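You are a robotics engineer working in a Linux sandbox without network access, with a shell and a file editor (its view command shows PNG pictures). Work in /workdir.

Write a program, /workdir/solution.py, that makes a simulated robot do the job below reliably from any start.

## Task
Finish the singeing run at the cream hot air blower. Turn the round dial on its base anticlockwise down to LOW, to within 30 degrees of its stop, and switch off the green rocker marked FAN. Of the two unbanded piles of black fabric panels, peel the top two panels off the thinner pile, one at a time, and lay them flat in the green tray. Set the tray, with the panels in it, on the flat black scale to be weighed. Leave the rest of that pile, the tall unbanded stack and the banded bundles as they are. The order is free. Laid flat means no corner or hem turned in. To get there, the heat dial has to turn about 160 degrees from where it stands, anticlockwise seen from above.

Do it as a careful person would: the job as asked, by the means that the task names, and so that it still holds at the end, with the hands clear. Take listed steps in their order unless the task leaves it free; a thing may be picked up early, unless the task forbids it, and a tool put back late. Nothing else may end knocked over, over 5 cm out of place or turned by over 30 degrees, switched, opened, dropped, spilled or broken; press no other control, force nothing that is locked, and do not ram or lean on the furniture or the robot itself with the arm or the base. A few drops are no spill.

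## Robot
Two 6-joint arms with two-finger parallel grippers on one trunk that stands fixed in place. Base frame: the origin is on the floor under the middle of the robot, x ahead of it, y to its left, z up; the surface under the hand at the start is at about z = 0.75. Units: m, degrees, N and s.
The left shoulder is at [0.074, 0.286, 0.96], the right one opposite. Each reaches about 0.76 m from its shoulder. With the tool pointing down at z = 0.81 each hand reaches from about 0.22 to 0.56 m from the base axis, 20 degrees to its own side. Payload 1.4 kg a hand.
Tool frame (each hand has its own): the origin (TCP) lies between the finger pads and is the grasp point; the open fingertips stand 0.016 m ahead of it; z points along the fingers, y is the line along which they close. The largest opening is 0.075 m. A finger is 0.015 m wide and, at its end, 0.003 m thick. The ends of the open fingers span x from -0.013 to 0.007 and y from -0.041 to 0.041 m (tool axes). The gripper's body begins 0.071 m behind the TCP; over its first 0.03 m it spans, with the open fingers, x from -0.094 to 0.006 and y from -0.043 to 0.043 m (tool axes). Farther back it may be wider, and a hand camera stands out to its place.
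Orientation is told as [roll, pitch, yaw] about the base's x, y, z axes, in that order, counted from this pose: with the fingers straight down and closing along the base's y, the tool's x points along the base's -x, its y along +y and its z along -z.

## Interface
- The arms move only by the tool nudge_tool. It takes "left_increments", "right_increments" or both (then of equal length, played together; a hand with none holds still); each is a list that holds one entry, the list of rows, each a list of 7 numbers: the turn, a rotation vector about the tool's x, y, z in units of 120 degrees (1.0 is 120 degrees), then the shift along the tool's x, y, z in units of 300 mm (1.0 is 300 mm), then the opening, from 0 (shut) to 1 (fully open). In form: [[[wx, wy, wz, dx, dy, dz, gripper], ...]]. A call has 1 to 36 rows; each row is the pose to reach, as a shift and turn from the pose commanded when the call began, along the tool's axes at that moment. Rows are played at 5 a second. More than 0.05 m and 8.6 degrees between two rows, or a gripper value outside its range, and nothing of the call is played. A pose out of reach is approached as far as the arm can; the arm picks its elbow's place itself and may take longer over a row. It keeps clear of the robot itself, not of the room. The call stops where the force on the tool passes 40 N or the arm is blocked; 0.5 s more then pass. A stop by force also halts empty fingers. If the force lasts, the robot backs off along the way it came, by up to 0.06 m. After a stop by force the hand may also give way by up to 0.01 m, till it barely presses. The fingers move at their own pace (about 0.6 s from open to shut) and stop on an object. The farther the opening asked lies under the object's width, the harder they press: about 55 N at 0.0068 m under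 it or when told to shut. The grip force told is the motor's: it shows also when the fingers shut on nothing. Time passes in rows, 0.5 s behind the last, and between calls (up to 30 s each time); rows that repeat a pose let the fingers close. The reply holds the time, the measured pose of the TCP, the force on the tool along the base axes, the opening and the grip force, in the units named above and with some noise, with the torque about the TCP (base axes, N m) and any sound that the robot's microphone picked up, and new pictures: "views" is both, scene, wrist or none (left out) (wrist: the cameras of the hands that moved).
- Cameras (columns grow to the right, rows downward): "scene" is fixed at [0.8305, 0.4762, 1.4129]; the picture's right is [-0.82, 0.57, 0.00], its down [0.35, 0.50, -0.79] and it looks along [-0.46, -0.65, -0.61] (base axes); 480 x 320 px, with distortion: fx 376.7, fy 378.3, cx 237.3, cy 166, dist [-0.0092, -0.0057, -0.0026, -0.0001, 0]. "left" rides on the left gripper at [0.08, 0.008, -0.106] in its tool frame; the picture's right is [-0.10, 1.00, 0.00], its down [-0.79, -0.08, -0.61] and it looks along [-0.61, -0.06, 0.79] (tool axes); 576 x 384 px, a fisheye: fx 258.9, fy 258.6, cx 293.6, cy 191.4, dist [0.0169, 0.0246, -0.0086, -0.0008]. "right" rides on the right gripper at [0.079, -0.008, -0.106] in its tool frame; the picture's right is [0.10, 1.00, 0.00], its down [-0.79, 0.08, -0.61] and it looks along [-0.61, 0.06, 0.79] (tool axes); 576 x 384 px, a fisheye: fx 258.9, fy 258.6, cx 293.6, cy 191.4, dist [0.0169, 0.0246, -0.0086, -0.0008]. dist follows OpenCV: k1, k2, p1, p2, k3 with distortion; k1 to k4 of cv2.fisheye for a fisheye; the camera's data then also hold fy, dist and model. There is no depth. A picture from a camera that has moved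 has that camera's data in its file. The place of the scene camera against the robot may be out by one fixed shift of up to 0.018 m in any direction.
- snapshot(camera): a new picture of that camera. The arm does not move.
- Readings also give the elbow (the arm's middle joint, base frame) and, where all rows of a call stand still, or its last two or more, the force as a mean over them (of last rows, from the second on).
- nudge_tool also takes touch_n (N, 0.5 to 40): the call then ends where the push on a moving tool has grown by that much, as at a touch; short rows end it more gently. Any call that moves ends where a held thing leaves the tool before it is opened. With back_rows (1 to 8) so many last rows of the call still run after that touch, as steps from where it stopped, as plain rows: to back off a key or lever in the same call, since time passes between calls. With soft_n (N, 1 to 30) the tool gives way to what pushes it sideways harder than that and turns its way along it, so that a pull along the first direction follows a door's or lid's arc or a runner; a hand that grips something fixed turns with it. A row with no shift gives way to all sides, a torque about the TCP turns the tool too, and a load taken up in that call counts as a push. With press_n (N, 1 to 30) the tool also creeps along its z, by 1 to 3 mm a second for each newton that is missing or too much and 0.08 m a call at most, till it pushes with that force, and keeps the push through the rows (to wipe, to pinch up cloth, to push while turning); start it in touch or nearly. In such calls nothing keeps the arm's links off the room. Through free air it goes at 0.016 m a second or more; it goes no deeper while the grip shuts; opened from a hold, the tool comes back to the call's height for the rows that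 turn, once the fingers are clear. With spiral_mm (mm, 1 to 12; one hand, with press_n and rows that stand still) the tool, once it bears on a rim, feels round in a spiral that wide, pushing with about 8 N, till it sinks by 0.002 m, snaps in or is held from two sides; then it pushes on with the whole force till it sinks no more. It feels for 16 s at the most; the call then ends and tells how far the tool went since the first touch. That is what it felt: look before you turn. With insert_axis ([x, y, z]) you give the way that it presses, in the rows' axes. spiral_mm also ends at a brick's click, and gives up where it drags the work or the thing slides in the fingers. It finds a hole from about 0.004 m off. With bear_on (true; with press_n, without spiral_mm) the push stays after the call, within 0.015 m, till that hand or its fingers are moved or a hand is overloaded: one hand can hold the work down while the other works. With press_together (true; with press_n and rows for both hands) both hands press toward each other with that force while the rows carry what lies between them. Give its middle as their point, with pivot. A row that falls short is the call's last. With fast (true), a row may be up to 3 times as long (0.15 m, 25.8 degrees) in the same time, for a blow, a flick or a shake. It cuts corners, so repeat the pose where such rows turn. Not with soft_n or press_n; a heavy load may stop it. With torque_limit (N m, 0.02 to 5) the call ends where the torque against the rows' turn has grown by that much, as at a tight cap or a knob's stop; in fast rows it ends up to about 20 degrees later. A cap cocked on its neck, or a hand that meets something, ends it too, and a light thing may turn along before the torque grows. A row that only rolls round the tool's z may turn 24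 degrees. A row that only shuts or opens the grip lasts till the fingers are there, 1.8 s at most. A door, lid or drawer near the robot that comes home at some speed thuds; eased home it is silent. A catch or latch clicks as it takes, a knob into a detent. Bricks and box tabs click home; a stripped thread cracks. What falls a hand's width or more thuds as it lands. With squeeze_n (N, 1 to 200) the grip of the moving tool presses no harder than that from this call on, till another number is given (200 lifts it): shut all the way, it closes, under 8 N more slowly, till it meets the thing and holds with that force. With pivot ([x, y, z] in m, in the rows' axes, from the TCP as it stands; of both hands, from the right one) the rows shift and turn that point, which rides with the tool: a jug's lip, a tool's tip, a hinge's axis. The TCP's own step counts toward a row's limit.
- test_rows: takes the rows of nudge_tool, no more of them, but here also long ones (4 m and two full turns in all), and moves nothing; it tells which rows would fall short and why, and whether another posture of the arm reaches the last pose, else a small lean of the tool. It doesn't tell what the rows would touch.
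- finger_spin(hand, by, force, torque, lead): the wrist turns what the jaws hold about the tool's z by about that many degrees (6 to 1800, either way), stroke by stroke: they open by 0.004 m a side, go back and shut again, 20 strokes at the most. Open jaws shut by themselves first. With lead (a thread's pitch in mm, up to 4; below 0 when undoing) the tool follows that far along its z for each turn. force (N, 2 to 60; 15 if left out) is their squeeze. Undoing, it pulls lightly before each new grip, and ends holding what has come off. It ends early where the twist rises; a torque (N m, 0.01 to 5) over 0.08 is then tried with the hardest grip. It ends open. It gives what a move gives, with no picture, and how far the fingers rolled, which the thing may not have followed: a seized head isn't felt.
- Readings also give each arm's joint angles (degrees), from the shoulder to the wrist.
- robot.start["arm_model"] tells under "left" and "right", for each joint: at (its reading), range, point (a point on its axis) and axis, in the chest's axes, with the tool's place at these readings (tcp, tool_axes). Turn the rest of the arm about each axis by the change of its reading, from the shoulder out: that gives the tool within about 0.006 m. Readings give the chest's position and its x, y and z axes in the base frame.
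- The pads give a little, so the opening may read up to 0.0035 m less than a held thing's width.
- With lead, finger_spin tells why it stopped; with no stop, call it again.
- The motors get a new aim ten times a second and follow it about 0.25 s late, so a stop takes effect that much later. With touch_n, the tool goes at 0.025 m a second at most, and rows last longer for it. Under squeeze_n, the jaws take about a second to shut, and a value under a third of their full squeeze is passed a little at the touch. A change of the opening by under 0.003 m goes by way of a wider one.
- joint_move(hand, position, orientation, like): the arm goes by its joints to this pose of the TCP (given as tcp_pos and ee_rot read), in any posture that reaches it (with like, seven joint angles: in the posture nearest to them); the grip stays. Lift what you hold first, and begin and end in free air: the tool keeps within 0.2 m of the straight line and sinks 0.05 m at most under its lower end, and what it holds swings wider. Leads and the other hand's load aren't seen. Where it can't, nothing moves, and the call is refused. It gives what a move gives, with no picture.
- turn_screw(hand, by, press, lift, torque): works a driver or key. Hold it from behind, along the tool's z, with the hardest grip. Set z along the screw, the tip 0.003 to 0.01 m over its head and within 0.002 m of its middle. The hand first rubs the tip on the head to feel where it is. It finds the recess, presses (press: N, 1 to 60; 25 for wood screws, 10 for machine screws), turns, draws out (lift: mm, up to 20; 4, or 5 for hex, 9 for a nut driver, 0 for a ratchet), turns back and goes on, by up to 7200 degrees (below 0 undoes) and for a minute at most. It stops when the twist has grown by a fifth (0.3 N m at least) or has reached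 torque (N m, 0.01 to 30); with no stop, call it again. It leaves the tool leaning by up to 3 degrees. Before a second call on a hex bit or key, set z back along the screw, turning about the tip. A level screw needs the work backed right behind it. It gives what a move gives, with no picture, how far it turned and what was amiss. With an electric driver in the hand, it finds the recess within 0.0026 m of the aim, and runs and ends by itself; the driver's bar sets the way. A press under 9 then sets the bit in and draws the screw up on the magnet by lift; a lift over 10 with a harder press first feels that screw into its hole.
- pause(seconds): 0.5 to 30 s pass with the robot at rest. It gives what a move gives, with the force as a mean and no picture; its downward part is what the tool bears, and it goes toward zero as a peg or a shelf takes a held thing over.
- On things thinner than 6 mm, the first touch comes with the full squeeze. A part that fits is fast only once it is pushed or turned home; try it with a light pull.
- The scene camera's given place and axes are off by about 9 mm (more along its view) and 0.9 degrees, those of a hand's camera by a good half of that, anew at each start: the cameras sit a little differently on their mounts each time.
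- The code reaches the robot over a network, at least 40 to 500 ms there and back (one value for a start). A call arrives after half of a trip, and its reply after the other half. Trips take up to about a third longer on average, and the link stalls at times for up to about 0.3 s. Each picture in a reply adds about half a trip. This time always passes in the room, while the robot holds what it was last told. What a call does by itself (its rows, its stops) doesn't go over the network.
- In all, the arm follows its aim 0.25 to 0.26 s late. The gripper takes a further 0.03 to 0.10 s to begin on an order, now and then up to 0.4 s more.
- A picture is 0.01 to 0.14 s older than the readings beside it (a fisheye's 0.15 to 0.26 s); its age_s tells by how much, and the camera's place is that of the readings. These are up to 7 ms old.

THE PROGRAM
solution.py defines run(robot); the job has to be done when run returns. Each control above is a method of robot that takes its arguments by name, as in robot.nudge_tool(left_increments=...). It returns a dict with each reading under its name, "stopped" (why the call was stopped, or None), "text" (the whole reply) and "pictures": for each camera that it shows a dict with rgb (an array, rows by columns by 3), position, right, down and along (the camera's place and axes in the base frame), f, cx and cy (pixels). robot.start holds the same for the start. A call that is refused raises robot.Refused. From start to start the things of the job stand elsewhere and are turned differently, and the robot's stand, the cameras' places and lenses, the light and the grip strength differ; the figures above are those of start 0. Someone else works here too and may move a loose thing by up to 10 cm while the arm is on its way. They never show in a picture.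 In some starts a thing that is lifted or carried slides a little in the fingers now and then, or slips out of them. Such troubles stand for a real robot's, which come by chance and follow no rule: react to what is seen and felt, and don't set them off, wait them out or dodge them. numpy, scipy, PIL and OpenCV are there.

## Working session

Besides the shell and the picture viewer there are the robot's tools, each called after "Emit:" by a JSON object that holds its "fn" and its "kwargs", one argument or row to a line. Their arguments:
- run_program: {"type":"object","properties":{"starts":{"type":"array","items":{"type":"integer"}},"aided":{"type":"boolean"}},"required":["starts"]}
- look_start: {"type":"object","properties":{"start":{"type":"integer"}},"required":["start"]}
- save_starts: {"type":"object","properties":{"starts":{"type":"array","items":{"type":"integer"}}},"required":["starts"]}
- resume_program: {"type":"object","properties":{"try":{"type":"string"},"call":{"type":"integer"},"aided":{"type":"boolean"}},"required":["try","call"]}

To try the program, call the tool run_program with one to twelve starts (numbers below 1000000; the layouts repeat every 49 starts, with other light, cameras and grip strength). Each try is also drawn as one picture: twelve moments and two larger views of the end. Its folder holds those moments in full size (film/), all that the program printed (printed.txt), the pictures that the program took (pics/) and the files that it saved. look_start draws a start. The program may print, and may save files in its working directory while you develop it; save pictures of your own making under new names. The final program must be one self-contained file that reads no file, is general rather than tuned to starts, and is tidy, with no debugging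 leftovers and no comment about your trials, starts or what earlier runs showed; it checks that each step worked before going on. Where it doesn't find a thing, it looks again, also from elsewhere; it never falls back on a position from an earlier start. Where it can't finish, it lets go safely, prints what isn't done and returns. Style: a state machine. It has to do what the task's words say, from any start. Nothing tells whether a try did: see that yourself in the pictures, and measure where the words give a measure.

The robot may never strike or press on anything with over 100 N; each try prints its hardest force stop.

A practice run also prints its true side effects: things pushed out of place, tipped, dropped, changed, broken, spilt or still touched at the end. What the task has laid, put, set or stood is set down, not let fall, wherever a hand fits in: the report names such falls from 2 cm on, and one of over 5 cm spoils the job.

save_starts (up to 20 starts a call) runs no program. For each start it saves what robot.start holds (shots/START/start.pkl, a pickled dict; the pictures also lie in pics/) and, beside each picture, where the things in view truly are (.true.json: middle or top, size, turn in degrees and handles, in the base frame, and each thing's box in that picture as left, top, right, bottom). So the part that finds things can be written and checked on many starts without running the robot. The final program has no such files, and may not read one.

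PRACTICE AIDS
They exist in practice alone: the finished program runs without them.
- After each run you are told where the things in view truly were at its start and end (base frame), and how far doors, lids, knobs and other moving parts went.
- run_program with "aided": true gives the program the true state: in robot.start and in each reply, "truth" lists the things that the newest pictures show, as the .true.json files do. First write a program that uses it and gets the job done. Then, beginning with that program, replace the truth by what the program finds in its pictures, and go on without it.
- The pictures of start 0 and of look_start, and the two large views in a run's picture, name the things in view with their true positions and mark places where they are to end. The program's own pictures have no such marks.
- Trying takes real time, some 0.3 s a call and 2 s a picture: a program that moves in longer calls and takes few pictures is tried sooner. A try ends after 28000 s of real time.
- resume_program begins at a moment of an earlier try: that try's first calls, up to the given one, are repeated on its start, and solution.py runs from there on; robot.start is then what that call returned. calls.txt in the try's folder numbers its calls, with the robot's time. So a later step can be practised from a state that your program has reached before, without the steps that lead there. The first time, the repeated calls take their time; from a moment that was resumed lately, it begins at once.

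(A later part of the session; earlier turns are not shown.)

```bash
cd /workdir; sed -n 520,1020p solution.py
```

```text
    return refine(views, drawing, slices.find(drawing, 1)[0].frame)


def is_banded(views, top):
    """Whether a pale line runs across the top of a pile."""
    pale = evidence(best_views(views, top[:3, 3], 6), ground(top, 50, 35, 0.002), 0.002)[25:50, 15:65, PALE]
    return np.median(ndimage.maximum_filter1d(pale, 5, axis=1), axis=0).max() > 0.55


def panels_in_tray(views, floor):
    """Fit up to two flat panels to what is not green on the tray's floor.

    Returns their frames, and the part of a panel's area by which the fit and the picture disagree.
    """
    step = 0.002
    grid = ground(floor, 60, 38, step)
    _, redness, sight = np.array([laid_flat(view, grid) for view in views]).transpose(1, 0, 2, 3)
    seen = sight.sum(axis=0) > 0
    redness = np.max(np.where(sight > 0, redness, -9), axis=0)
    dark = seen & (redness > 0.45 * np.percentile(redness[seen], 10))
    area = cv2.contourArea(np.float32(QUARTER_CUT.outline[:, :2] / step))
    frames, covered = [], np.zeros_like(dark)
    while len(frames) < 2 and np.sum(dark & ~covered) > 0.12 * area:
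        gain = np.float32(dark & ~covered) - 2 * np.float32(seen & ~dark)
        fits = []
        for yaw in range(0, 360, 2):
            shape = filled(carry(level(0, 0, 0, yaw), QUARTER_CUT.outline) / step + 52, (105, 105))
            _, score, _, cell = cv2.minMaxLoc(cv2.filter2D(gain, -1, np.float32(shape), borderType=cv2.BORDER_CONSTANT))
            fits.append(Found(score, level(*(np.array(cell) - (60, 38)) * step, 0, yaw)))
        best = max(fits, key=lambda fit: fit.score).frame
        covered |= filled(carry(best, QUARTER_CUT.outline) / step + (60, 38, 0), dark.shape)
        frames.append(floor @ best)
    return frames, ndimage.binary_opening(seen & (dark != covered), np.ones((3, 3))).sum() / area


def filled(outline, shape):
    return cv2.fillPoly(np.zeros(shape, np.uint8), [np.int32(outline[:, :2] * 16)], 1, shift=4) > 0


def pointer_bearing(view, top):
    """Where the white line on the dial points, in the frame of the knob's top."""
    knob = refine([view], KNOB, top, turns=range(-180, 180, 4), shift=0.001, step=0.0005).frame
    shade = laid_flat(view, ground(knob @ level(0.009, 0, 0, 0), 20, 10, 0.0005))[0]
    core = shade[4:-4, 12:-12]
    white = np.maximum(shade - (np.median(shade) + core.max()) / 2, 0)
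    blobs = ndimage.label(white)[0]
    line = cv2.moments(white * (blobs == blobs[4:-4, 12:-12].flat[core.argmax()]))
    return bearing((inverse(top) @ knob)[:3, 0]) + bearing((line["mu20"] - line["mu02"], 2 * line["mu11"])) / 2


def sinking(first, later, floor):
    """How far a held tray's floor has sunk away from the hand between two of that hand's views."""
    _, pattern, sight = laid_flat(first, ground(floor, 58, 36, 0.002))
    floor = later.camera @ inverse(first.camera) @ floor

    def likeness(drop):
        redness = laid_flat(later, ground(shifted(floor, -drop * UP), 63, 41, 0.002))[1]
        return cv2.matchTemplate(redness, pattern, cv2.TM_CCOEFF_NORMED, mask=np.uint8(sight > 0)).max()

    return max(np.arange(0, 0.046, 0.002), key=likeness)


# ----------------------------------------------------------------------------
# Reach, and keeping clear of things
# ----------------------------------------------------------------------------

JOINT_LIMITS = np.radians([[-140, -60, 5, -84, 20, -112], [140, 115, 160, 84, 160, 112]])
LONGEST_STRETCH = 0.505
HAND_CAMERA = np.array([0.08, 0.0, -0.106])
CLEAR_SIGHT = np.array([-0.26, 0.0, 0.966])

# Balls (x, y, z, radius in the tool's axes) that cover a finger, and the rest of the hand.
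FINGER_BALLS = np.array([(0, 0.002, 0.011, 0.005), (-0.003, 0.004, -0.004, 0.008), (0, 0.007, -0.028, 0.009),
                         (-0.024, 0.006, -0.024, 0.009), (-0.046, 0.009, -0.046, 0.01)]
                        + [(x, 0.012, -0.061, 0.013) for x in (-0.082, -0.056, -0.03, -0.003)])
HAND_BALLS = np.array([(x, y, -0.085, 0.014) for x in (-0.08, -0.056, -0.032, -0.008) for y in (-0.034, 0, 0.034)]
                      + [(-0.044, 0, -0.125, 0.034), (0.089, 0, -0.122, 0.023), (0.04, 0, -0.126, 0.012)])


def box(frame, middle, half):
    return inverse(frame @ pose(position=middle)), np.array(half)


def cylinder(frame, one_end, other_end, radius):
    a, b = carry(frame, [one_end, other_end])
    axes = np.linalg.svd([b - a])[2].T
    return inverse(pose(axes, (a + b) / 2)), np.array([np.linalg.norm(b - a) / 2, radius])


def distances(points, solids):
    """From each point to the nearest of the boxes and cylinders."""
    nearest = np.full(len(points), 1.0)
    for to_local, half in solids:
        local = np.abs(carry(to_local, points))
        if len(half) == 2:
            local = np.column_stack([local[:, 0], np.hypot(local[:, 1], local[:, 2])])
        beyond = local - half
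        nearest = np.minimum(nearest, np.linalg.norm(np.maximum(beyond, 0), axis=1) + np.minimum(beyond.max(axis=1), 0))
    return nearest


TRUNK = [box(pose(), BEAM_MIDDLE, BEAM_HALF), cylinder(pose(), (0, 0, 0.85), (0, 0, 1.8), 0.03)] + [
    cylinder(pose(position=shoulder), -0.1 * UP, 0.05 * UP, 0.06) for shoulder in SHOULDER.values()]


def blower_solids(plate):
    """Base, motor, flange and head, from the frame of the control plate."""
    return [box(plate, (0.025, -0.078, -0.018), (0.085, 0.133, 0.017)),
            cylinder(plate, (-0.036, -0.118, 0.071), (0.06, -0.118, 0.071), 0.053),
            cylinder(plate, (0.055, -0.118, 0.071), (0.14, -0.118, 0.071), 0.075),
            cylinder(plate, (0.17, -0.2, 0.329), (0.091, 0.085, 0.215), 0.044)]


def tray_solids(rim):
    return [box(rim, (sign * x, sign * y, -0.035), (dx, dy, 0.035))
            for sign in (-1, 1) for x, y, dx, dy in ((0.1285, 0, 0.0015, 0.085), (0, 0.0835, 0.13, 0.0015))]


def stack_solids(top):
    return [box(top, (0, -0.005, -0.05), (0.088, 0.056, 0.05))]


def reaches(side, tool, errors):
    joints, stretch = joints_for(side, shifted(tool, -errors[6:9]))
    joints = joints - errors[:6]
    return stretch < LONGEST_STRETCH and np.all((JOINT_LIMITS[0] < joints) & (joints < JOINT_LIMITS[1]))


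def arm_balls(side, tool, gap, tips=True):
    """Balls that cover the forearm, the wrist with its jutting motor, and the hand."""
    finger = FINGER_BALLS[0 if tips else 2:] + [0, gap / 2, 0, 0]
    balls = np.vstack([HAND_BALLS, finger, finger * [1, -1, 1, 1]])
    balls[:, :3] = carry(tool, balls[:, :3])
    joints = joints_for(side, tool)[0]
    _, elbow, forearm, wrist = arm_at(side, joints)[1]
    motor = wrist + 0.12 * (forearm - wrist) + tool[:3, :3] @ [-np.cos(joints[5]), np.sin(joints[5]), 0] * 0.062
    links = np.vstack([np.linspace(elbow, forearm, 6), wrist, motor])
    return np.vstack([balls, np.column_stack([links, np.full(len(links), 0.041)])])


def clearance(side, tools, gap, solids, tips=True):
    balls = np.vstack([arm_balls(side, tool, gap, tips) for tool in tools])
    return np.min(distances(balls[:, :3], solids) - balls[:, 3])


def straight(start, targets, pace=0.03):
    """Poses along straight lines, no more than the pace apart."""
    tools = [start]
    for target in targets:
        begin = tools[-1]
        distance, angle = apart(begin, target)
        rows = max(1, int(np.ceil(max(distance / pace, angle / min(8, 400 * pace)))))
        tools += [between(begin, target, (row + 1) / rows) for row in range(rows)]
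    return tools[1:]


def arc(side, start, target):
    """Poses along the way on which all joints turn evenly."""
    a, b = joints_for(side, start)[0], joints_for(side, target)[0]
    rows = 2
    while True:
        tools = [arm_at(side, a + (b - a) * row / rows)[0] for row in range(rows + 1)]
        excess = np.max(np.array([apart(*pair) for pair in zip(tools, tools[1:])]) / (0.035, 7.5))
        if excess < 1:
            return tools[1:]
        rows = int(rows * excess) + 1


def perch(side, swing, distance=0.3, height=1.0, turn=0, lean=22, roll=0):
    """A pose in free air, told from the shoulder."""
    place = SHOULDER[side] * [1, 1, 0] + distance * towards(swing) + height * UP
    return pose(attitude(swing + turn, lean, roll), place)


def route(side, start, target, gap, solids, errors):
    """The simplest way between two poses that keeps as clear of the solids as its ends do, or None."""
    def drawn_in(tool, lift):
        return shifted(tool, lift * UP - 0.07 * towards(bearing(tool[:3, 3] - SHOULDER[side])))

    def perched(tool):
        joints = np.degrees(joints_for(side, tool)[0])
        return perch(side, joints[0], roll=joints[5] / 2)

    wanted = min(0.025, clearance(side, [start, target], gap, solids) - 0.004)
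    leave, arrive = ([[], [drawn_in(tool, 0.07)], [drawn_in(tool, 0.01)], [perched(tool)],
                      [drawn_in(tool, 0.03), perched(tool)], [shifted(tool, 0.08 * UP), perched(tool)]]
                     for tool in (start, target))
    for first, second in sorted(itertools.product(leave, arrive), key=lambda pair: len(pair[0] + pair[1])):
        stops = [start, *first, *second[::-1], target]
        if all(reaches(side, stop, errors) for stop in stops[1:-1]):
            tools = [tool for pair in zip(stops, stops[1:]) for tool in arc(side, *pair)]
            if clearance(side, tools, gap, solids) > wanted:
                return tools
    return None


def vantages(point, distance, from_side, handicaps):
    """(side, pose) from which a hand's camera shows a point, the steepest and nearest views first.

    from_side tilts the wanted view towards that bearing; handicaps tell, in degrees, which hand to prefer.
    """
    wanted = -UP if from_side is None else -0.85 * UP - 0.53 * towards(from_side)
    options = []
    angles = itertools.product(range(-90, 91, 30), range(-15, 56, 10), range(-90, 91, 45))
    for side, (turn, lean, roll) in itertools.product(handicaps, angles):
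        axes = attitude(bearing(point - SHOULDER[side]) + turn, lean, roll)
        cost = np.degrees(np.linalg.norm(axes @ CLEAR_SIGHT - wanted)) + 0.1 * (abs(turn) + abs(roll)) + handicaps[side]
        for farther in (0, 0.03, 0.07):
            tool = pose(axes, point - axes @ ((distance + farther) * CLEAR_SIGHT + HAND_CAMERA))
            options.append((cost + 400 * farther, side, tool))
    return [option[1:] for option in sorted(options, key=lambda option: option[0])]


# ----------------------------------------------------------------------------
# Moving the hands
# ----------------------------------------------------------------------------

class Stuck(Exception):
    """A step cannot go on as things stand."""


class Slipped(Stuck):
    """What the fingers held has left them."""


class Rig:
    """The robot's hands and cameras, worked in true (calibrated) poses."""

    def __init__(self, robot):
        self.robot = robot
        self.last = robot.start
        self.errors = {side: np.zeros(15) for side in SIDES}
        self.aim = {side: self.read(side) for side in SIDES}
        self.opening = {side: min(FULL_GAP, self.gap(side)) for side in SIDES}

    def read(self, side):
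        return pose(spin("xyz", self.last[side + "_ee_rot"]) @ FINGERS_DOWN, self.last[side + "_tcp_pos"])

    def tool(self, side):
        """Where the tool is."""
        return true_pose(side, self.read(side), self.errors[side])

    def aimed(self, side):
        """Where the tool was last told to be."""
        return true_pose(side, self.aim[side], self.errors[side])

    def gap(self, side):
        return self.last[side + "_finger_gap"]

    def holds(self, side):
        return self.opening[side] == 0 and self.gap(side) > 0.001

    def play(self, paths, **options):
        """Play each hand's list of (pose, finger gap)."""
        for first in range(0, max(map(len, paths.values())), 36):
            rows = {}
            for side, path in paths.items():
                origin, steps = inverse(self.aim[side]), []
                for tool, gap in path[first:first + 36]:
                    self.aim[side], self.opening[side] = read_pose(side, tool, self.errors[side]), gap
                    step = origin @ self.aim[side]
                    steps.append(np.r_[np.degrees(rotvec(step)) / 120, step[:3, 3] / 0.3,
                                       np.clip(gap / FULL_GAP, 0, 1)].tolist())
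                rows[side + "_increments"] = [steps]
            self.last = self.robot.nudge_tool(**rows, **options)
            stopped = self.last["stopped"]
            if stopped or "out of reach" in self.last["text"]:
                short = np.array([apart(self.aim[side], self.read(side)) for side in paths])
                for side in paths:
                    self._rest(side)
                if "left the tool" in (stopped or ""):
                    raise Slipped(stopped)
                if stopped or np.any(short > (0.05, 10)):
                    raise Stuck(stopped or "a pose was out of reach")

    def _rest(self, side):
        """Aim at where the tool stands, since a halt leaves the robot's own aim unknown."""
        self.aim[side] = self.read(side)
        with contextlib.suppress(self.robot.Refused):
            self.last = self.robot.joint_move(hand=side, position=self.last[side + "_tcp_pos"],
                                              orientation=self.last[side + "_ee_rot"],
                                              like=self.last[side + "_joint angles"])

    def follow(self, side, tools, gap=None, **options):
        self.play({side: [(tool, self.opening[side] if gap is None else gap) for tool in tools]}, **options)

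    def move(self, side, *targets, pace=0.03):
        """Go in straight lines through the targets."""
        self.follow(side, straight(self.aimed(side), targets, pace))

    def step(self, side, shift, pace=0.03):
        self.move(side, shifted(self.aimed(side), shift), pace=pace)

    def swing(self, targets):
        """Go by the joints, with open fingers, to where each hand reads its target."""
        arcs = {side: arc(side, self.aimed(side), true_pose(side, target, self.errors[side]))
                for side, target in targets.items()}
        rows = max(map(len, arcs.values()))
        self.play({side: [(tool, FULL_GAP) for tool in tools + tools[-1:] * (rows - len(tools))]
                   for side, tools in arcs.items()})

    def grip(self, side, gap, squeeze=200, rows=3):
        self.follow(side, [self.aimed(side)] * rows, gap, squeeze_n=squeeze)

    def settle(self, side, target, within=0.0015):
        """Take out what the soft joints leave between the tool and its target; returns the extra shift."""
        gain, miss = 1, np.zeros(3)
        for _ in range(7):
            before, miss = miss, target[:3, 3] - self.tool(side)[:3, 3]
            if np.linalg.norm(miss) < within or apart(self.aimed(side), target)[0] > 0.025:
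                break
            gain = 0.5 if miss @ before < 0 else gain
            self.step(side, gain * miss)
        return self.aimed(side)[:3, 3] - target[:3, 3]

    def look(self, side):
        self.last = self.robot.pause(seconds=0.5)
        picture = self.robot.snapshot(camera=side)["pictures"][side]
        return View(picture, side, self.read(side), self.errors[side], self.gap(side))


# ----------------------------------------------------------------------------
# The workbench: what is known of it, and moving about and looking on it
# ----------------------------------------------------------------------------

# The calibration sweep, high above the table: (swing, distance, height, turn, lean, roll).
SWEEP = ((-35, 0.30, 1.08, 0, 18, 0), (-28, 0.42, 1.12, 35, 38, -40), (-18, 0.25, 1.10, -40, 30, 20),
         (-10, 0.42, 1.08, 0, 24, 60), (0, 0.30, 1.14, 0, 45, 0), (10, 0.42, 1.08, 0, 24, -60),
         (18, 0.25, 1.10, 40, 30, -20), (28, 0.42, 1.12, -35, 38, 40), (35, 0.30, 1.08, 0, 18, 0))
# Further views, close to the robot and out to its sides; the right arm takes their mirror image.
WIDER_SWEEP = ((-25, 0.32, 1.02, 0, 15, -90), (0, 0.32, 1.02, 0, 15, 0), (30, 0.32, 1.0, 0, 15, 90),
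               (50, 0.32, 1.0, 0, 20, 90), (70, 0.28, 1.0, -40, 15, 45), (90, 0.32, 1.0, 40, 20, 90))
MIRROR = {"left": np.ones(6), "right": np.array([-1, 1, 1, -1, 1, -1])}
# A parked hand is out of the other's way, and its camera shows the middle of the table.
PARKED = {side: perch(side, *MIRROR[side] * (30, 0.26, 1.08, -30, 40, 30)) for side in SIDES}

# Each thing's drawing, the height of that face above what it stands on, and the least score that counts.
THINGS = {"blower": (PLATE, 0.035, 0.75), "scale": (SCALE, 0.018, 0.66), "tray": (TRAY, 0.07, 0.6),
          "pile": (QUARTER_CUT, 0.017, 0.44)}
TRAY_DEPTH = 0.066
KNOB_HEIGHT = 0.022


def is_among(frame, others):
    return any(np.all(np.less(apart(frame, other), (0.025, 12))) for other in others)


def is_over(frame, other, drawing):
    """Whether a frame's origin lies within the length and width of a thing."""
    return np.all(np.abs(carry(inverse(other), frame[:3, 3]))[:2] < drawing.outline.max(axis=0)[:2])


class Bench:
    def __init__(self, rig):
        self.rig = rig
        self.views = []
        self.places = {}
        self.stacks = []

    def solids(self, without=()):
        shapes = {"blower": blower_solids, "tray": tray_solids,
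                  "dial": lambda top: [cylinder(top, -KNOB_HEIGHT * UP, 0 * UP, 0.015)],
                  "pile": stack_solids,
                  "scale": lambda top: [box(top, (0, 0, -0.009), (0.11, 0.085, 0.009))]}
        return (TRUNK + [box(pose(), (0, 0, TABLE_HEIGHT - 0.1), (2, 2, 0.1))]
                + [solid for top in self.stacks for solid in stack_solids(top)]
                + [solid for name, top in self.places.items() if name not in without for solid in shapes[name](top)])

    def reaches(self, side, tools):
        return all(reaches(side, tool, self.rig.errors[side]) for tool in tools)

    def room(self, side, tools, gap, tips=True, without=()):
        """How far an arm keeps from everything in these poses; -1 if it does not reach them all."""
        return clearance(side, tools, gap, self.solids(without), tips) if self.reaches(side, tools) else -1

    def go(self, side, target, gap):
        """Take a hand to a pose in free air, with the other one out of its way."""
        self.park(OTHER[side])
        self._travel(side, target, gap)

    def is_parked(self, side):
        distance, angle = apart(self.rig.aimed(side), PARKED[side])
        return distance < 0.03 and angle < 10

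    def park(self, side):
        if not self.is_parked(side):
            self._travel(side, PARKED[side], self.rig.opening[side])

    def _travel(self, side, target, gap):
        narrow = min(gap, self.rig.opening[side])
        tools = route(side, self.rig.aimed(side), target, narrow, self.solids(), self.rig.errors[side])
        if tools is None:
            raise Stuck(f"the {side} hand has no clear way")
        self.rig.play({side: [(tool, narrow) for tool in tools] + [(target, gap)]})

    def _sweep(self):
        for side in SIDES:
            start = self.rig.aimed(side)[:3, 3]
            out = (start - SHOULDER[side]) * [1, 1, 0]
            if start[2] < 0.97:
                self.rig.step(side, max(0, 0.25 / np.linalg.norm(out) - 1) * out + 0.03 * UP)
                self.rig.step(side, (0.97 - start[2]) * UP)
        for row in SWEEP:
            self.rig.swing({side: perch(side, *row) for side in SIDES})
            self.views += [self.rig.look(side) for side in SIDES]

    def _sweep_wider(self):
        for side, row in itertools.product(SIDES, WIDER_SWEEP):
            tool = perch(side, *MIRROR[side] * row)
            if self.room(side, [tool], FULL_GAP) > 0.03:
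                self.go(side, tool, FULL_GAP)
                self.views.append(self.rig.look(side))

    def survey(self):
        """Look round from high up and calibrate both arms by the pictures; the second time, look wider."""
        if self.places:
            self._sweep_wider()
        else:
            self._sweep()
        if calibrate(self.views, self.rig.errors) < 200:
            raise Stuck("the pictures do not tell where the hands are")

    def take_stock(self):
        """Find the things of the job, and the piles around them, in the survey's pictures."""
        slices = Slices(self.views, TABLE_HEIGHT + np.arange(0.007, 0.08, 0.01))
        piles = [refine(self.views, cut, found.frame, LIFTS, range(-4, 5, 2), step=0.002)
                 for cut, count in ((QUARTER_CUT, 6), (COLLAR_CUT, 1)) for found in slices.find(cut, count)]
        piles = [found.frame for found in piles if found.score > THINGS["pile"][2]]
        loose = [top for top in piles if top[2, 3] < TABLE_HEIGHT + 0.04 and not is_banded(self.views, top)]
        if loose:
            self.places["pile"] = loose[0]
        self.stacks = [top for top in piles if top is not self.places.get("pile")]
        for name in ("blower", "scale", "tray"):
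            drawing, height, least = THINGS[name]
            found = refine(self.views, drawing, slices.find(drawing, 1, TABLE_HEIGHT + height)[0].frame, LIFTS)
            if found.score > least:
                self.places[name] = found.frame

    def look_at(self, point, distance, from_side=None):
        """A picture of a point, taken by an empty hand from that distance or a little more."""
        handicaps = {side: 15 * self.is_parked(side) for side in SIDES if self.rig.opening[side] > 0}
        for side, tool in vantages(point, distance, from_side, handicaps):
            if (self.room(side, [tool], FULL_GAP) > 0.025
                    and distances(np.linspace(carry(tool, HAND_CAMERA), point, 12)[:-3], self.solids()).min() > 0.015):
                self.go(side, tool, FULL_GAP)
                return self.rig.look(side)
        raise Stuck("no free hand can look there")

    def place(self, name):
        if name not in self.places:
            raise Stuck(f"the {name} was not found")
        return self.places[name]

    def track(self, name, views):
        """Bring a thing's place up to date from new pictures. Returns whether they show it."""
        drawing, _, least = THINGS[name]
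        last = self.place(name)
        stayed, moved = refine(views, drawing, last), search_near(views, drawing, last)
        found = moved if moved.score > stayed.score + 0.03 else stayed
        if found.score < least or name == "pile" and is_banded(views, found.frame):
            return False
        self.places[name] = refine(views, drawing, found.frame, LIFTS).frame if name == "blower" else found.frame
        return True

    def has_moved(self, name):
        """Whether one of the hands, from where it is, sees a thing away from its place."""
        drawing, last = THINGS[name][0], self.place(name)
        for side in SIDES:
            views = [self.rig.look(side)]
            stayed = refine(views, drawing, last, turns=range(-3, 4), shift=0.01)
            best = search_near(views, drawing, last)
            if best.score > max(1.2 * stayed.score + 0.04, 0.25):
                return True
        return False

    def stray_panel(self, point, known):
        """The frame of a panel that has fallen near a point, or None; those known to lie there rank last."""
        views = [self.look_at(point, 0.28, from_side) for from_side in (None, 100, -100)]
        slices = Slices(views, TABLE_HEIGHT + np.arange(0.002, 0.09, 0.009), point, (0.25, 0.25))
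        options = []
        for found in slices.find(QUARTER_CUT, 4):
            score, frame = refine(views, QUARTER_CUT, found.frame, LIFTS, range(-4, 5, 2), step=0.002)
            distance = np.linalg.norm((frame[:3, 3] - point)[:2])
            if score > THINGS["pile"][2] and distance < 0.12 and not is_among(frame, self.stacks):
                options.append((is_among(frame, known), 3 * distance - score, frame))
        return min(options, key=lambda option: option[:2])[2] if options else None

    def inspect(self, name, distance, middle=(0, 0, 0)):
        """Look at a thing afresh, from more sides if need be. Returns the views."""
        views = []
        for from_side, farther in ((None, 0), (100, 0.06), (-100, 0.06), (180, 0.12)):
            views.append(self.look_at(carry(self.place(name), middle), distance + farther, from_side))
            if self.track(name, views):
                return views
        raise Stuck(f"the {name} is not where it was")


# ----------------------------------------------------------------------------
# Choosing a hand and its poses for each piece of work
# ----------------------------------------------------------------------------
```

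```bash
cd /workdir; sed -n 1020,1527p solution.py
```

```text
FINGERTIPS = np.array([0.0, 0.0, TIP])
PADS = np.array([-0.002, 0.0, 0.007])
RELEASE_GAP, TRAY_GAP, DIAL_GAP = 0.045, 0.04, 0.05
HOVER, CARRY_HEIGHT = 0.022, 0.19
TRAY_LIFTS = (0.03, 0.08)
TRAY_SHELL = np.array([point - depth * UP for point in TRAY.rim[::15] for depth in (0, 0.035, 0.07)])
PAN = 0.026
DIAL_STROKE = 34
ARM_STIFFNESS = 100

# A pinch on a panel: the hand, its pose and gap, and in the panel's frame the pinched spot, turned as the hand is.
Pinch = collections.namedtuple("Pinch", "side tool gap spot")
# A haul of the tray: the hand, its pose in the rim's frame, and the frames of the rim along the way.
Haul = collections.namedtuple("Haul", "side hold way")


def placing(part, point, *angles):
    """The tool's pose that puts a part of the hand at a point; angles as for attitude."""
    axes = attitude(*angles)
    return pose(axes, point - axes @ part)


def outwards(side, tool):
    return towards(bearing(tool[:3, 3] - SHOULDER[side]))


def backed(tool, by):
    return shifted(tool, -by * tool[:3, 2])


def leaned(side, tool):
    """A pose tilted about its fingertips, as far as the arm's reach asks."""
    tips, tilt = carry(tool, FINGERTIPS), from_rotvec(np.cross(outwards(side, tool), UP) * np.radians(2))
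    for _ in range(35):
        joints, stretch = joints_for(side, tool)
        if stretch < LONGEST_STRETCH - 0.008 and joints[3] < JOINT_LIMITS[1, 3] - np.radians(5):
            break
        axes = tilt @ tool[:3, :3]
        tool = pose(axes, tips - axes @ FINGERTIPS)
    return tool


def chord(along, skew):
    """The middle and the length of a line across a panel, in the panel's frame."""
    line = level(along, 0, 0, skew)
    rim = carry(inverse(line), QUARTER_CUT.rim)
    ends = rim[np.abs(rim[:, 0]) < 0.006, 1]
    low, high = ends[ends < 0].max(), ends[ends > 0].min()
    return line @ level(0, (low + high) / 2, 0, 0), high - low


def pressing(pinch, force):
    """The shift of the aim, from the first touch, at which the soft arm presses straight down with a force."""
    side, tool = pinch[:2]
    out = outwards(side, tool)
    lever = (tool[:3, 3] - SHOULDER[side]) @ out
    return -force * lever ** 2 / ARM_STIFFNESS * (UP + (0.2 + 0.4 * tool[:3, 2] @ out) * out)


def peeling(pinch):
    """The poses that lift a pinched panel clear."""
    side, tool = pinch[:2]
    return [leaned(side, shifted(tool, height * (UP - 0.3 * outwards(side, tool)))) for height in (0.05, CARRY_HEIGHT)]


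def plan_lay(bench, pinch):
    """The poses, from high up to the tray's floor, that trail a pinched panel in lengthwise; or None."""
    floor, side = bench.place("tray") @ level(0, 0, -TRAY_DEPTH, 0), pinch.side
    options = []
    for flip, along, lean in itertools.product((0, 180), (0, -0.02, 0.02), range(0, 41, 10)):
        bed = floor @ level(0, 0, 0, flip)
        spot = bed @ level(along, 0.008, 0.006, 10) @ pinch.spot
        tool = placing(FINGERTIPS, spot[:3, 3], bearing(spot[:3, 0]), lean)
        cost = apart(tool, leaned(side, tool))[1] + 0.3 * abs(lean - 15) + 500 * abs(along)
        options.append((cost, tool, (0.035 - along) * bed[:3, 0]))
    for _, tool, ahead in sorted(options, key=lambda option: option[0]):
        shifts = (ahead + CARRY_HEIGHT * UP, ahead + 0.1 * UP, 0.04 * UP, 0)
        tools = [leaned(side, shifted(tool, shift)) for shift in shifts]
        if bench.room(side, tools, RELEASE_GAP, tips=False) > 0.009:
            return tools
    return None


def plan_pinch(bench, panel, best_along):
    """The most upright pinch across a panel, near a place along it, from which it can be laid in the tray."""
    options = []
    for along, skew, flip in itertools.product(np.arange(-0.055, 0.04, 0.01), range(-30, 41, 10), (0, 180)):
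        spot, length = chord(along, skew + flip)
        gap = min(0.06, length - 0.022)
        for side in SIDES:
            for lean in range(8, 49, 2):
                tool = placing(FINGERTIPS, carry(panel, spot[:3, 3]), bearing(panel[:3, 0]) + skew + flip, lean)
                if bench.reaches(side, [shifted(tool, HOVER * UP)]):
                    room = bench.room(side, [tool], gap, tips=False, without=("pile",))
                    cost = lean + 0.2 * abs(skew) + 400 * abs(along - best_along) + 10000 * max(0, 0.011 - room)
                    if room > 0.004:
                        options.append((cost, Pinch(side, tool, gap, spot)))
                    if room > 0.011:
                        break
    for _, pinch in sorted(options, key=lambda option: option[0]):
        if plan_lay(bench, pinch):
            return pinch
    raise Stuck("no hand can take the panel to the tray")


def tray_ways(start, scale):
    """Ways, as lists of frames of the rim, from above the tray's place down onto the scale's pan."""
    rim = THINGS["tray"][1]
    x, y, _ = carry(inverse(scale), start[:3, 3])
    turned = bearing(start[:3, 0]) - bearing(scale[:3, 0])
    yaws = [yaw for yaw in sorted((-90, 90), key=lambda yaw: abs(wrap(yaw - turned))) if abs(wrap(yaw - turned)) < 120]
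    for lift, yaw in itertools.product(TRAY_LIFTS, yaws):
        for via in ((PAN, 0.85 * y, yaw), (x, y, yaw), (-0.04, y, turned)):
            high = [level(*stop[:2], rim + lift, stop[2]) for stop in ((x, y, turned), via, (PAN, 0, yaw))]
            yield [scale @ stop for stop in (*high, level(PAN, 0, rim, yaw))]


def plan_haul(bench):
    """The clearest way to the scale along which a hand can carry the tray by one wall."""
    start, solids = bench.place("tray"), bench.solids(without=("tray", "scale"))

    def spare(way):
        shells = [carry(rim, TRAY_SHELL) for rim in straight(way[0], way[1:], 0.012)[1:]]
        return min(0.01, distances(np.vstack(shells), solids).min())

    walls = [(0, 0.0835 * sign, 0) for sign in (-1, 1)] + [(0.1285 * sign, 0, 90) for sign in (-1, 1)]
    holds = sorted(itertools.product(walls, (0, 180), range(-20, 41, 5), SIDES),
                   key=lambda hold: abs(hold[2] - 4) + hold[0][2] / 6)
    ways = [way for way in tray_ways(start, bench.place("scale")) if spare(way) > -0.005]
    for way in sorted(ways, key=spare, reverse=True):
        rims = [shifted(start, 0.065 * UP), start, *straight(start, way, 0.05), shifted(way[-1], 0.06 * UP)]
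        for (x, y, heading), flip, lean, side in holds:
            hold = pose(attitude(heading + flip, lean), (x, y, -0.03))
            tools = [rim @ hold for rim in rims]
            if (bench.room(side, tools, TRAY_GAP, without=("tray",)) > 0.012
                    and bench.room(side, tools[:2], TRAY_GAP) > 0.008):
                return Haul(side, hold, [start, *way])
    raise Stuck("no hand can carry the tray to the scale" if ways else "there is no room for the tray over the scale")


def plan_stroke(bench):
    """A hand, and its pose at each degree of one anticlockwise stroke on the dial, with the most room."""
    knob, yaw = carry(bench.place("dial"), -0.007 * UP), bearing(bench.place("blower")[:3, 0])
    options = []
    for side, lean, first in itertools.product(SIDES, range(30, 46, 5), range(-60, 0, 4)):
        tools = [placing(PADS, knob, yaw + first + turn, lean) for turn in range(DIAL_STROKE + 1)]
        checked = [backed(tool, by) for tool in tools[::DIAL_STROKE // 2] for by in (0, 0.03)]
        options.append((bench.room(side, checked, DIAL_GAP, tips=False, without=("dial",)), side, tools))
    room, side, tools = max(options, key=lambda option: option[0])
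    if room < 0.005:
        raise Stuck("no hand has room at the dial")
    return side, tools


def plan_press(bench, spot):
    """A hand, and its pose with the shut fingertips on a spot of the control plate, with the most room."""
    yaw = bearing(bench.place("blower")[:3, 0])
    options = []
    for side, turn, lean, roll in itertools.product(SIDES, range(-50, 1, 5), range(35, 61, 5), range(-90, 91, 15)):
        tool = placing(FINGERTIPS, spot, yaw + turn, lean, roll)
        options.append((bench.room(side, [tool, shifted(tool, 0.015 * UP)], 0, tips=False), side, tool))
    room, side, tool = max(options, key=lambda option: option[0])
    if room < 0.005:
        raise Stuck("no hand has room at the rocker")
    return side, tool


# ----------------------------------------------------------------------------
# The job, as a state machine
# ----------------------------------------------------------------------------

PANELS = 2
PANEL_THICKNESS = 0.002
ONE_FOLD, ONE_LOOP, LOOSEST_HOLD = 0.0042, (0.008, 0.0138), 0.0172
PINCH_FORCES = (8, 11, 14, 18)
TRAY_WALL = 0.007
KNOB_WIDTH = 0.029
LOW_STOP, SHORT_OF_STOP = 110, 7
LIGHT_TOUCH, HARDEST_PRESS = 4.5, 16
ROCKER_PIVOT, ROCKER_TILT = np.array([0.094, 0.024, 0.001]), 12

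# For each state: the part of the job it serves, how often it may be entered, and the state after each outcome.
State = collections.namedtuple("State", "part visits after")
STATES = {
    "survey": State("survey", 3, {"found": "check_panels", "missing": "survey", "trouble": "survey"}),
    "check_panels": State("panels", 12, {"too few": "peel", "crooked": "straighten", "flat": "check_tray",
                                         "gone": "fetch_stray", "trouble": "check_panels"}),
    "peel": State("panels", 16, {"held": "lay", "missed": "peel", "trouble": "check_panels"}),
    "straighten": State("panels", 4, {"held": "lay", "missed": "check_panels", "trouble": "check_panels"}),
    "lay": State("panels", 14, {"laid": "check_panels", "moved": "lay", "lost": "fetch_stray", "trouble": "lay"}),
    "fetch_stray": State("panels", 8, {"held": "lay", "in tray": "check_panels", "missed": "fetch_stray",
                                       "trouble": "fetch_stray"}),
    "check_tray": State("tray", 9, {"off": "take_tray", "on": "check_dial", "trouble": "check_tray"}),
    "take_tray": State("tray", 7, {"held": "carry_tray", "moved": "check_tray", "trouble": "set_tray_down"}),
    "carry_tray": State("tray", 7, {"there": "set_tray_down", "trouble": "set_tray_down"}),
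    "set_tray_down": State("tray", 9, {"down": "check_tray", "trouble": "set_tray_down"}),
    "check_dial": State("dial", 7, {"high": "turn_dial", "low": "check_fan", "trouble": "check_dial"}),
    "turn_dial": State("dial", 5, {"turned": "check_dial", "trouble": "check_dial"}),
    "check_fan": State("fan", 7, {"on": "press_fan", "off": "finished", "trouble": "check_fan"}),
    "press_fan": State("fan", 5, {"pressed": "check_fan", "trouble": "check_fan"}),
}
# For each part: where the job goes on if it is given up, and what is then not done.
Part = collections.namedtuple("Part", "following undone")
PARTS = {
    "survey": Part("check_panels", "finding all the things of the job"),
    "panels": Part("check_tray", "laying two panels flat in the tray"),
    "tray": Part("check_dial", "setting the tray on the scale"),
    "dial": Part("check_fan", "turning the dial down to LOW"),
    "fan": Part("finished", "switching the fan off"),
}
TROUBLES_A_PART = 5


class Job:
    def __init__(self, robot):
        self.rig = Rig(robot)
        self.bench = Bench(self.rig)
        self.faults = (Stuck, robot.Refused, ValueError, IndexError, cv2.error)
        self.visits, self.troubles = collections.Counter(), collections.Counter()
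        self.laid = self.misses = 0
        self.in_tray = []
        self.pinch = self.haul = self.lost_at = None
        self.dial_to_go = 0

    def run(self):
        name = "survey"
        while name != "finished":
            state = STATES[name]
            self.visits[name] += 1
            if self.visits[name] > state.visits or self.troubles[state.part] >= TROUBLES_A_PART:
                print(f"Not done: {PARTS[state.part].undone}.")
                self.clear_hands()
                name = PARTS[state.part].following
                continue
            try:
                outcome = getattr(self, name)()
            except self.faults as fault:
                print(f"Trouble in {name}: {fault}")
                self.troubles[state.part] += 1
                outcome = "trouble"
            name = state.after[outcome]
        self.clear_hands()

    def clear_hands(self):
        """Put down what is still held, and take both hands clear of the work."""
        for side in SIDES:
            try:
                if self.haul and self.haul.side == side:
                    self.set_tray_down()
                elif self.pinch and self.pinch.side == side and self.rig.holds(side):
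                    self._put_back()
                self.bench.park(side)
            except self.faults as fault:
                print(f"Not done: taking the {side} hand clear ({fault}).")

    def survey(self):
        self.bench.survey()
        self.bench.take_stock()
        return "found" if all(name in self.bench.places for name in THINGS) else "missing"

    # The panels

    def check_panels(self):
        views = self.bench.inspect("tray", 0.25)
        floor = self.bench.place("tray") @ level(0, 0, -TRAY_DEPTH, 0)
        self.in_tray, mismatch = panels_in_tray(views, floor)
        if self.laid and not self.in_tray:
            self.laid -= 1
            self.lost_at = floor[:3, 3]
            return "gone"
        if self.laid and mismatch > 0.1:
            return "crooked"
        return "too few" if self.laid < PANELS else "flat"

    def peel(self):
        self.bench.inspect("pile", 0.22)
        return self._pinch_up(shifted(self.bench.place("pile"), -self.laid * PANEL_THICKNESS * UP))

    def straighten(self):
        outcome = self._pinch_up(self.in_tray[-1])
        self.laid -= outcome == "held"
        return outcome

    def fetch_stray(self):
        panel = self.bench.stray_panel(self.lost_at, [self.bench.place("pile"), *self.in_tray])
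        if panel is None:
            raise Stuck("the panel that slipped away was not found")
        if is_over(panel, self.bench.place("tray"), TRAY):
            self.laid += 1
            return "in tray"
        return self._pinch_up(panel)

    def _pinch_up(self, panel):
        """Gather a fold of a panel, pressing no harder than it takes, and lift that panel alone."""
        rig = self.rig
        side, tool, gap, _ = self.pinch = plan_pinch(self.bench, panel, (-0.025, -0.045, -0.005)[self.misses % 3])
        near = shifted(tool, HOVER * UP)
        self.bench.go(side, leaned(side, shifted(tool, 2 * HOVER * UP)), gap)
        try:
            rig.move(side, near, pace=0.012)
            touch = shifted(tool, rig.settle(side, near, 0.002) * [1, 1, 0])
            if any(self._gather(touch, force) for force in PINCH_FORCES) and self._single_out():
                with contextlib.suppress(Slipped):
                    rig.move(side, *peeling(self.pinch), pace=0.015)
                return "held"
        except Stuck as fault:
            print(f"Trouble with a pinch: {fault}")
        self.misses += 1
        self._release()
        return "missed"

    def _gather(self, touch, force):
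        """Press the open fingertips on the panel, shut them and lift them a little. Returns whether they hold."""
        rig, side = self.rig, self.pinch.side
        rig.grip(side, self.pinch.gap, rows=1)
        rig.move(side, touch, shifted(touch, pressing(self.pinch, force)), pace=0.008)
        rig.grip(side, 0, squeeze=25, rows=2)
        try:
            rig.move(side, touch, shifted(touch, HOVER * UP), pace=0.012)
        except Slipped:
            rig.move(side, shifted(touch, HOVER * UP), pace=0.012)
        return rig.holds(side)

    def _single_out(self):
        """Ease the grip on a thick fold, more each time, so that a panel caught inside it drops back.

        Returns whether one panel is left, either as a flat fold or as a springy loop.
        """
        rig, side = self.rig, self.pinch.side
        for ease in (0.0042, 0.0065, 0.01):
            if ONE_FOLD < rig.gap(side) < ONE_LOOP[1]:
                rig.grip(side, min(rig.gap(side) + ease, LOOSEST_HOLD), squeeze=25, rows=2)
                rig.grip(side, 0, squeeze=25, rows=2)
        return rig.holds(side) and (rig.gap(side) < ONE_FOLD or ONE_LOOP[0] < rig.gap(side) < ONE_LOOP[1])

    def _release(self):
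        """Lower a pinch to where it was made, open it and draw back."""
        side, tool, gap, _ = self.pinch
        self.rig.move(side, shifted(tool, 0.003 * UP), pace=0.008)
        self.rig.grip(side, gap, rows=1)
        self.rig.move(side, leaned(side, shifted(tool, 2 * HOVER * UP)))

    def _put_back(self):
        self.bench.go(self.pinch.side, peeling(self.pinch)[-1], 0)
        self._release()

    def lay(self):
        rig, side = self.rig, self.pinch.side
        if not rig.holds(side):
            self.lost_at = np.r_[rig.tool(side)[:2, 3], TABLE_HEIGHT + 0.02]
            rig.grip(side, RELEASE_GAP, rows=1)
            return "lost"
        tools = plan_lay(self.bench, self.pinch)
        if tools is None:
            raise Stuck("the hand with the panel does not reach into the tray")
        self.bench.go(side, tools[0], 0)
        if self.bench.has_moved("tray"):
            self.bench.inspect("tray", 0.25)
            return "moved"
        rig.move(side, *tools[1:-1], pace=0.015)
        extra = rig.settle(side, tools[-2], 0.003)
        rig.move(side, shifted(tools[-1], extra), pace=0.008)
        rig.grip(side, RELEASE_GAP, rows=2)
        self.laid += 1
        rig.move(side, *tools[-2:0:-1], pace=0.02)
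        return "laid"

    # The tray

    def check_tray(self):
        if self._stands_on_scale(self.bench.inspect("tray", 0.25)):
            return "on"
        self.bench.inspect("scale", 0.25)
        return "off"

    def _stands_on_scale(self, views):
        """Whether the scale's display shows beside the tray or, where it is hidden, the tray stands raised."""
        scale = self.bench.place("scale")
        rim = refine(views, TRAY, self.bench.place("tray"), lifts=(0, -THINGS["scale"][1])).frame
        x, y, z = carry(inverse(scale), rim[:3, 3])
        if np.hypot(x - PAN, y) > 0.03:
            return False
        display = scale @ level(-0.087, 0, 0, 0)
        try:
            view = self.bench.look_at(display[:3, 3], 0.22, bearing(-scale[:3, 0]))
        except Stuck:
            return z > TRAY_DEPTH
        return refine([view], DISPLAY, display).score > 0.55

    def take_tray(self):
        rig, bench = self.rig, self.bench
        side, hold, way = plan_haul(bench)
        grasp = way[0] @ hold
        bench.go(side, leaned(side, shifted(grasp, 0.08 * UP)), TRAY_GAP)
        if bench.has_moved("tray"):
            return "moved"
        self.haul = Haul(side, hold, way)
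        rig.move(side, shifted(grasp, 0.055 * UP), grasp, pace=0.015)
        rig.settle(side, grasp, 0.003)
        if apart(rig.tool(side), grasp)[0] > 0.012:
            raise Stuck("something is in the fingers' way")
        rig.grip(side, 0)
        if not rig.holds(side) or rig.gap(side) > TRAY_WALL:
            raise Stuck("the fingers did not find the tray's wall")
        self.haul = Haul(side, inverse(way[0]) @ rig.tool(side), way)
        return "held"

    def carry_tray(self):
        """Take the tray along its way in short legs, making up after each for any sliding in the fingers."""
        rig, (side, first_hold, way) = self.rig, self.haul
        first_view, extra = rig.look(side), 0.012 * UP
        for stops in zip(way, way[1:-1]):
            legs = int(apart(*stops)[0] / 0.05) + 1
            for leg in range(legs):
                rim = between(*stops, (leg + 1) / legs)
                rig.move(side, shifted(rim @ self.haul.hold, extra), pace=0.012)
                if not rig.holds(side):
                    raise Slipped("the tray slipped out of the fingers")
                sunk = sinking(first_view, rig.look(side), shifted(way[0], -TRAY_DEPTH * UP))
                self.haul = Haul(side, shifted(first_hold, sunk * UP), way)
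                extra = rig.settle(side, rim @ self.haul.hold, 0.005)
        rig.move(side, shifted(way[-1] @ self.haul.hold, extra * [0.5, 0.5, 0]), pace=0.006)
        return "there"

    def set_tray_down(self):
        """Lower the tray onto the scale or the table, whichever is under it, and lift the hand off it."""
        if self.haul is None:
            return "down"
        rig, scale, (side, hold, _) = self.rig, self.bench.place("scale"), self.haul
        rim = rig.tool(side) @ inverse(hold)
        height = scale[2, 3] + THINGS["tray"][1] - (0 if is_over(rim, scale, SCALE) else THINGS["scale"][1])
        self.bench.places["tray"] = level(*rim[:2, 3], height, bearing(rim[:3, 0]))
        if rig.holds(side):
            with contextlib.suppress(Stuck):
                rig.step(side, (height - 0.003 - (rig.aimed(side) @ inverse(hold))[2, 3]) * UP, pace=0.006)
        rig.grip(side, TRAY_GAP, rows=2)
        tool = self.bench.place("tray") @ hold
        rig.move(side, shifted(tool, 0.06 * UP), leaned(side, shifted(tool, 0.09 * UP)), pace=0.015)
        self.haul = None
        return "down"

    # The blower

    def check_dial(self):
        views = self.bench.inspect("blower", 0.2, (0.04, 0, 0))
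        top = self.bench.places["dial"] = self.bench.place("blower") @ level(0, 0, KNOB_HEIGHT, 0)
        self.dial_to_go = (LOW_STOP - pointer_bearing(views[-1], top) + 40) % 360 - 40
        return "low" if self.dial_to_go < 22 else "high"

    def turn_dial(self):
        rig = self.rig
        side, tools = plan_stroke(self.bench)
        turn = self.dial_to_go - SHORT_OF_STOP
        strokes = int(np.ceil(turn / DIAL_STROKE))
        tools = tools[:1 + round(turn / strokes)]
        self.bench.go(side, backed(tools[0], 0.03), DIAL_GAP)
        extra = rig.settle(side, backed(tools[0], 0.03))
        try:
            rig.move(side, shifted(tools[0], extra), pace=0.012)
            for stroke in range(strokes):
                if stroke:
                    rig.follow(side, [shifted(tool, extra) for tool in tools[::6][::-1]])
                extra = rig.settle(side, tools[0])
                rig.grip(side, 0, squeeze=20)
                if abs(rig.gap(side) - KNOB_WIDTH) > 0.008:
                    raise Stuck("the fingers did not find the dial")
                rig.follow(side, [shifted(tool, extra) for tool in tools[::-5][::-1]])
                rig.grip(side, DIAL_GAP, rows=1)
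        finally:
            rig.grip(side, DIAL_GAP, rows=1)
            rig.move(side, backed(rig.aimed(side), 0.03))
        return "turned"

    def check_fan(self):
        views = self.bench.inspect("blower", 0.2, (0.04, 0, 0))
        faces = (self.bench.place("blower") @ pose(spin("y", tilt), ROCKER_PIVOT) @ level(0, 0, 0.0055, 0)
                 for tilt in (ROCKER_TILT, -ROCKER_TILT))
        on, off = (refine(views, ROCKER, face, turns=(0,), shift=0.002, step=0.0005).score for face in faces)
        return "off" if off > on + 0.05 else "on"

    def press_fan(self):
        """Press the rocker's raised end harder step by step, till it clicks.

        A soft arm that bears down also pushes outwards, so the aim is drawn in once the fingertips touch.
        """
        rig = self.rig
        spot = carry(self.bench.place("blower"), ROCKER_PIVOT + (-0.0075, 0, 0.007))
        side, tool = plan_press(self.bench, spot)
        above, near = shifted(tool, 0.025 * UP), shifted(tool, 0.008 * UP)
        self.bench.go(side, above, 0)
        try:
            rig.move(side, near, pace=0.008)
            rig.settle(side, near)
            for _ in range(16):
                miss, push = spot - carry(rig.tool(side), FINGERTIPS), rig.last[side + "_force"][2]
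                if rig.last.get("heard") == "click" or miss[2] > 0.01 or push > HARDEST_PRESS:
                    break
                sideways = -0.0045 * outwards(side, tool) if push > LIGHT_TOUCH else miss * [1, 1, 0]
                rig.step(side, sideways - 0.006 * UP, pace=0.003)
        finally:
            rig.move(side, above, pace=0.012)
            rig.grip(side, 0.02, rows=1)
        return "pressed"


def run(robot):
    Job(robot).run()
```

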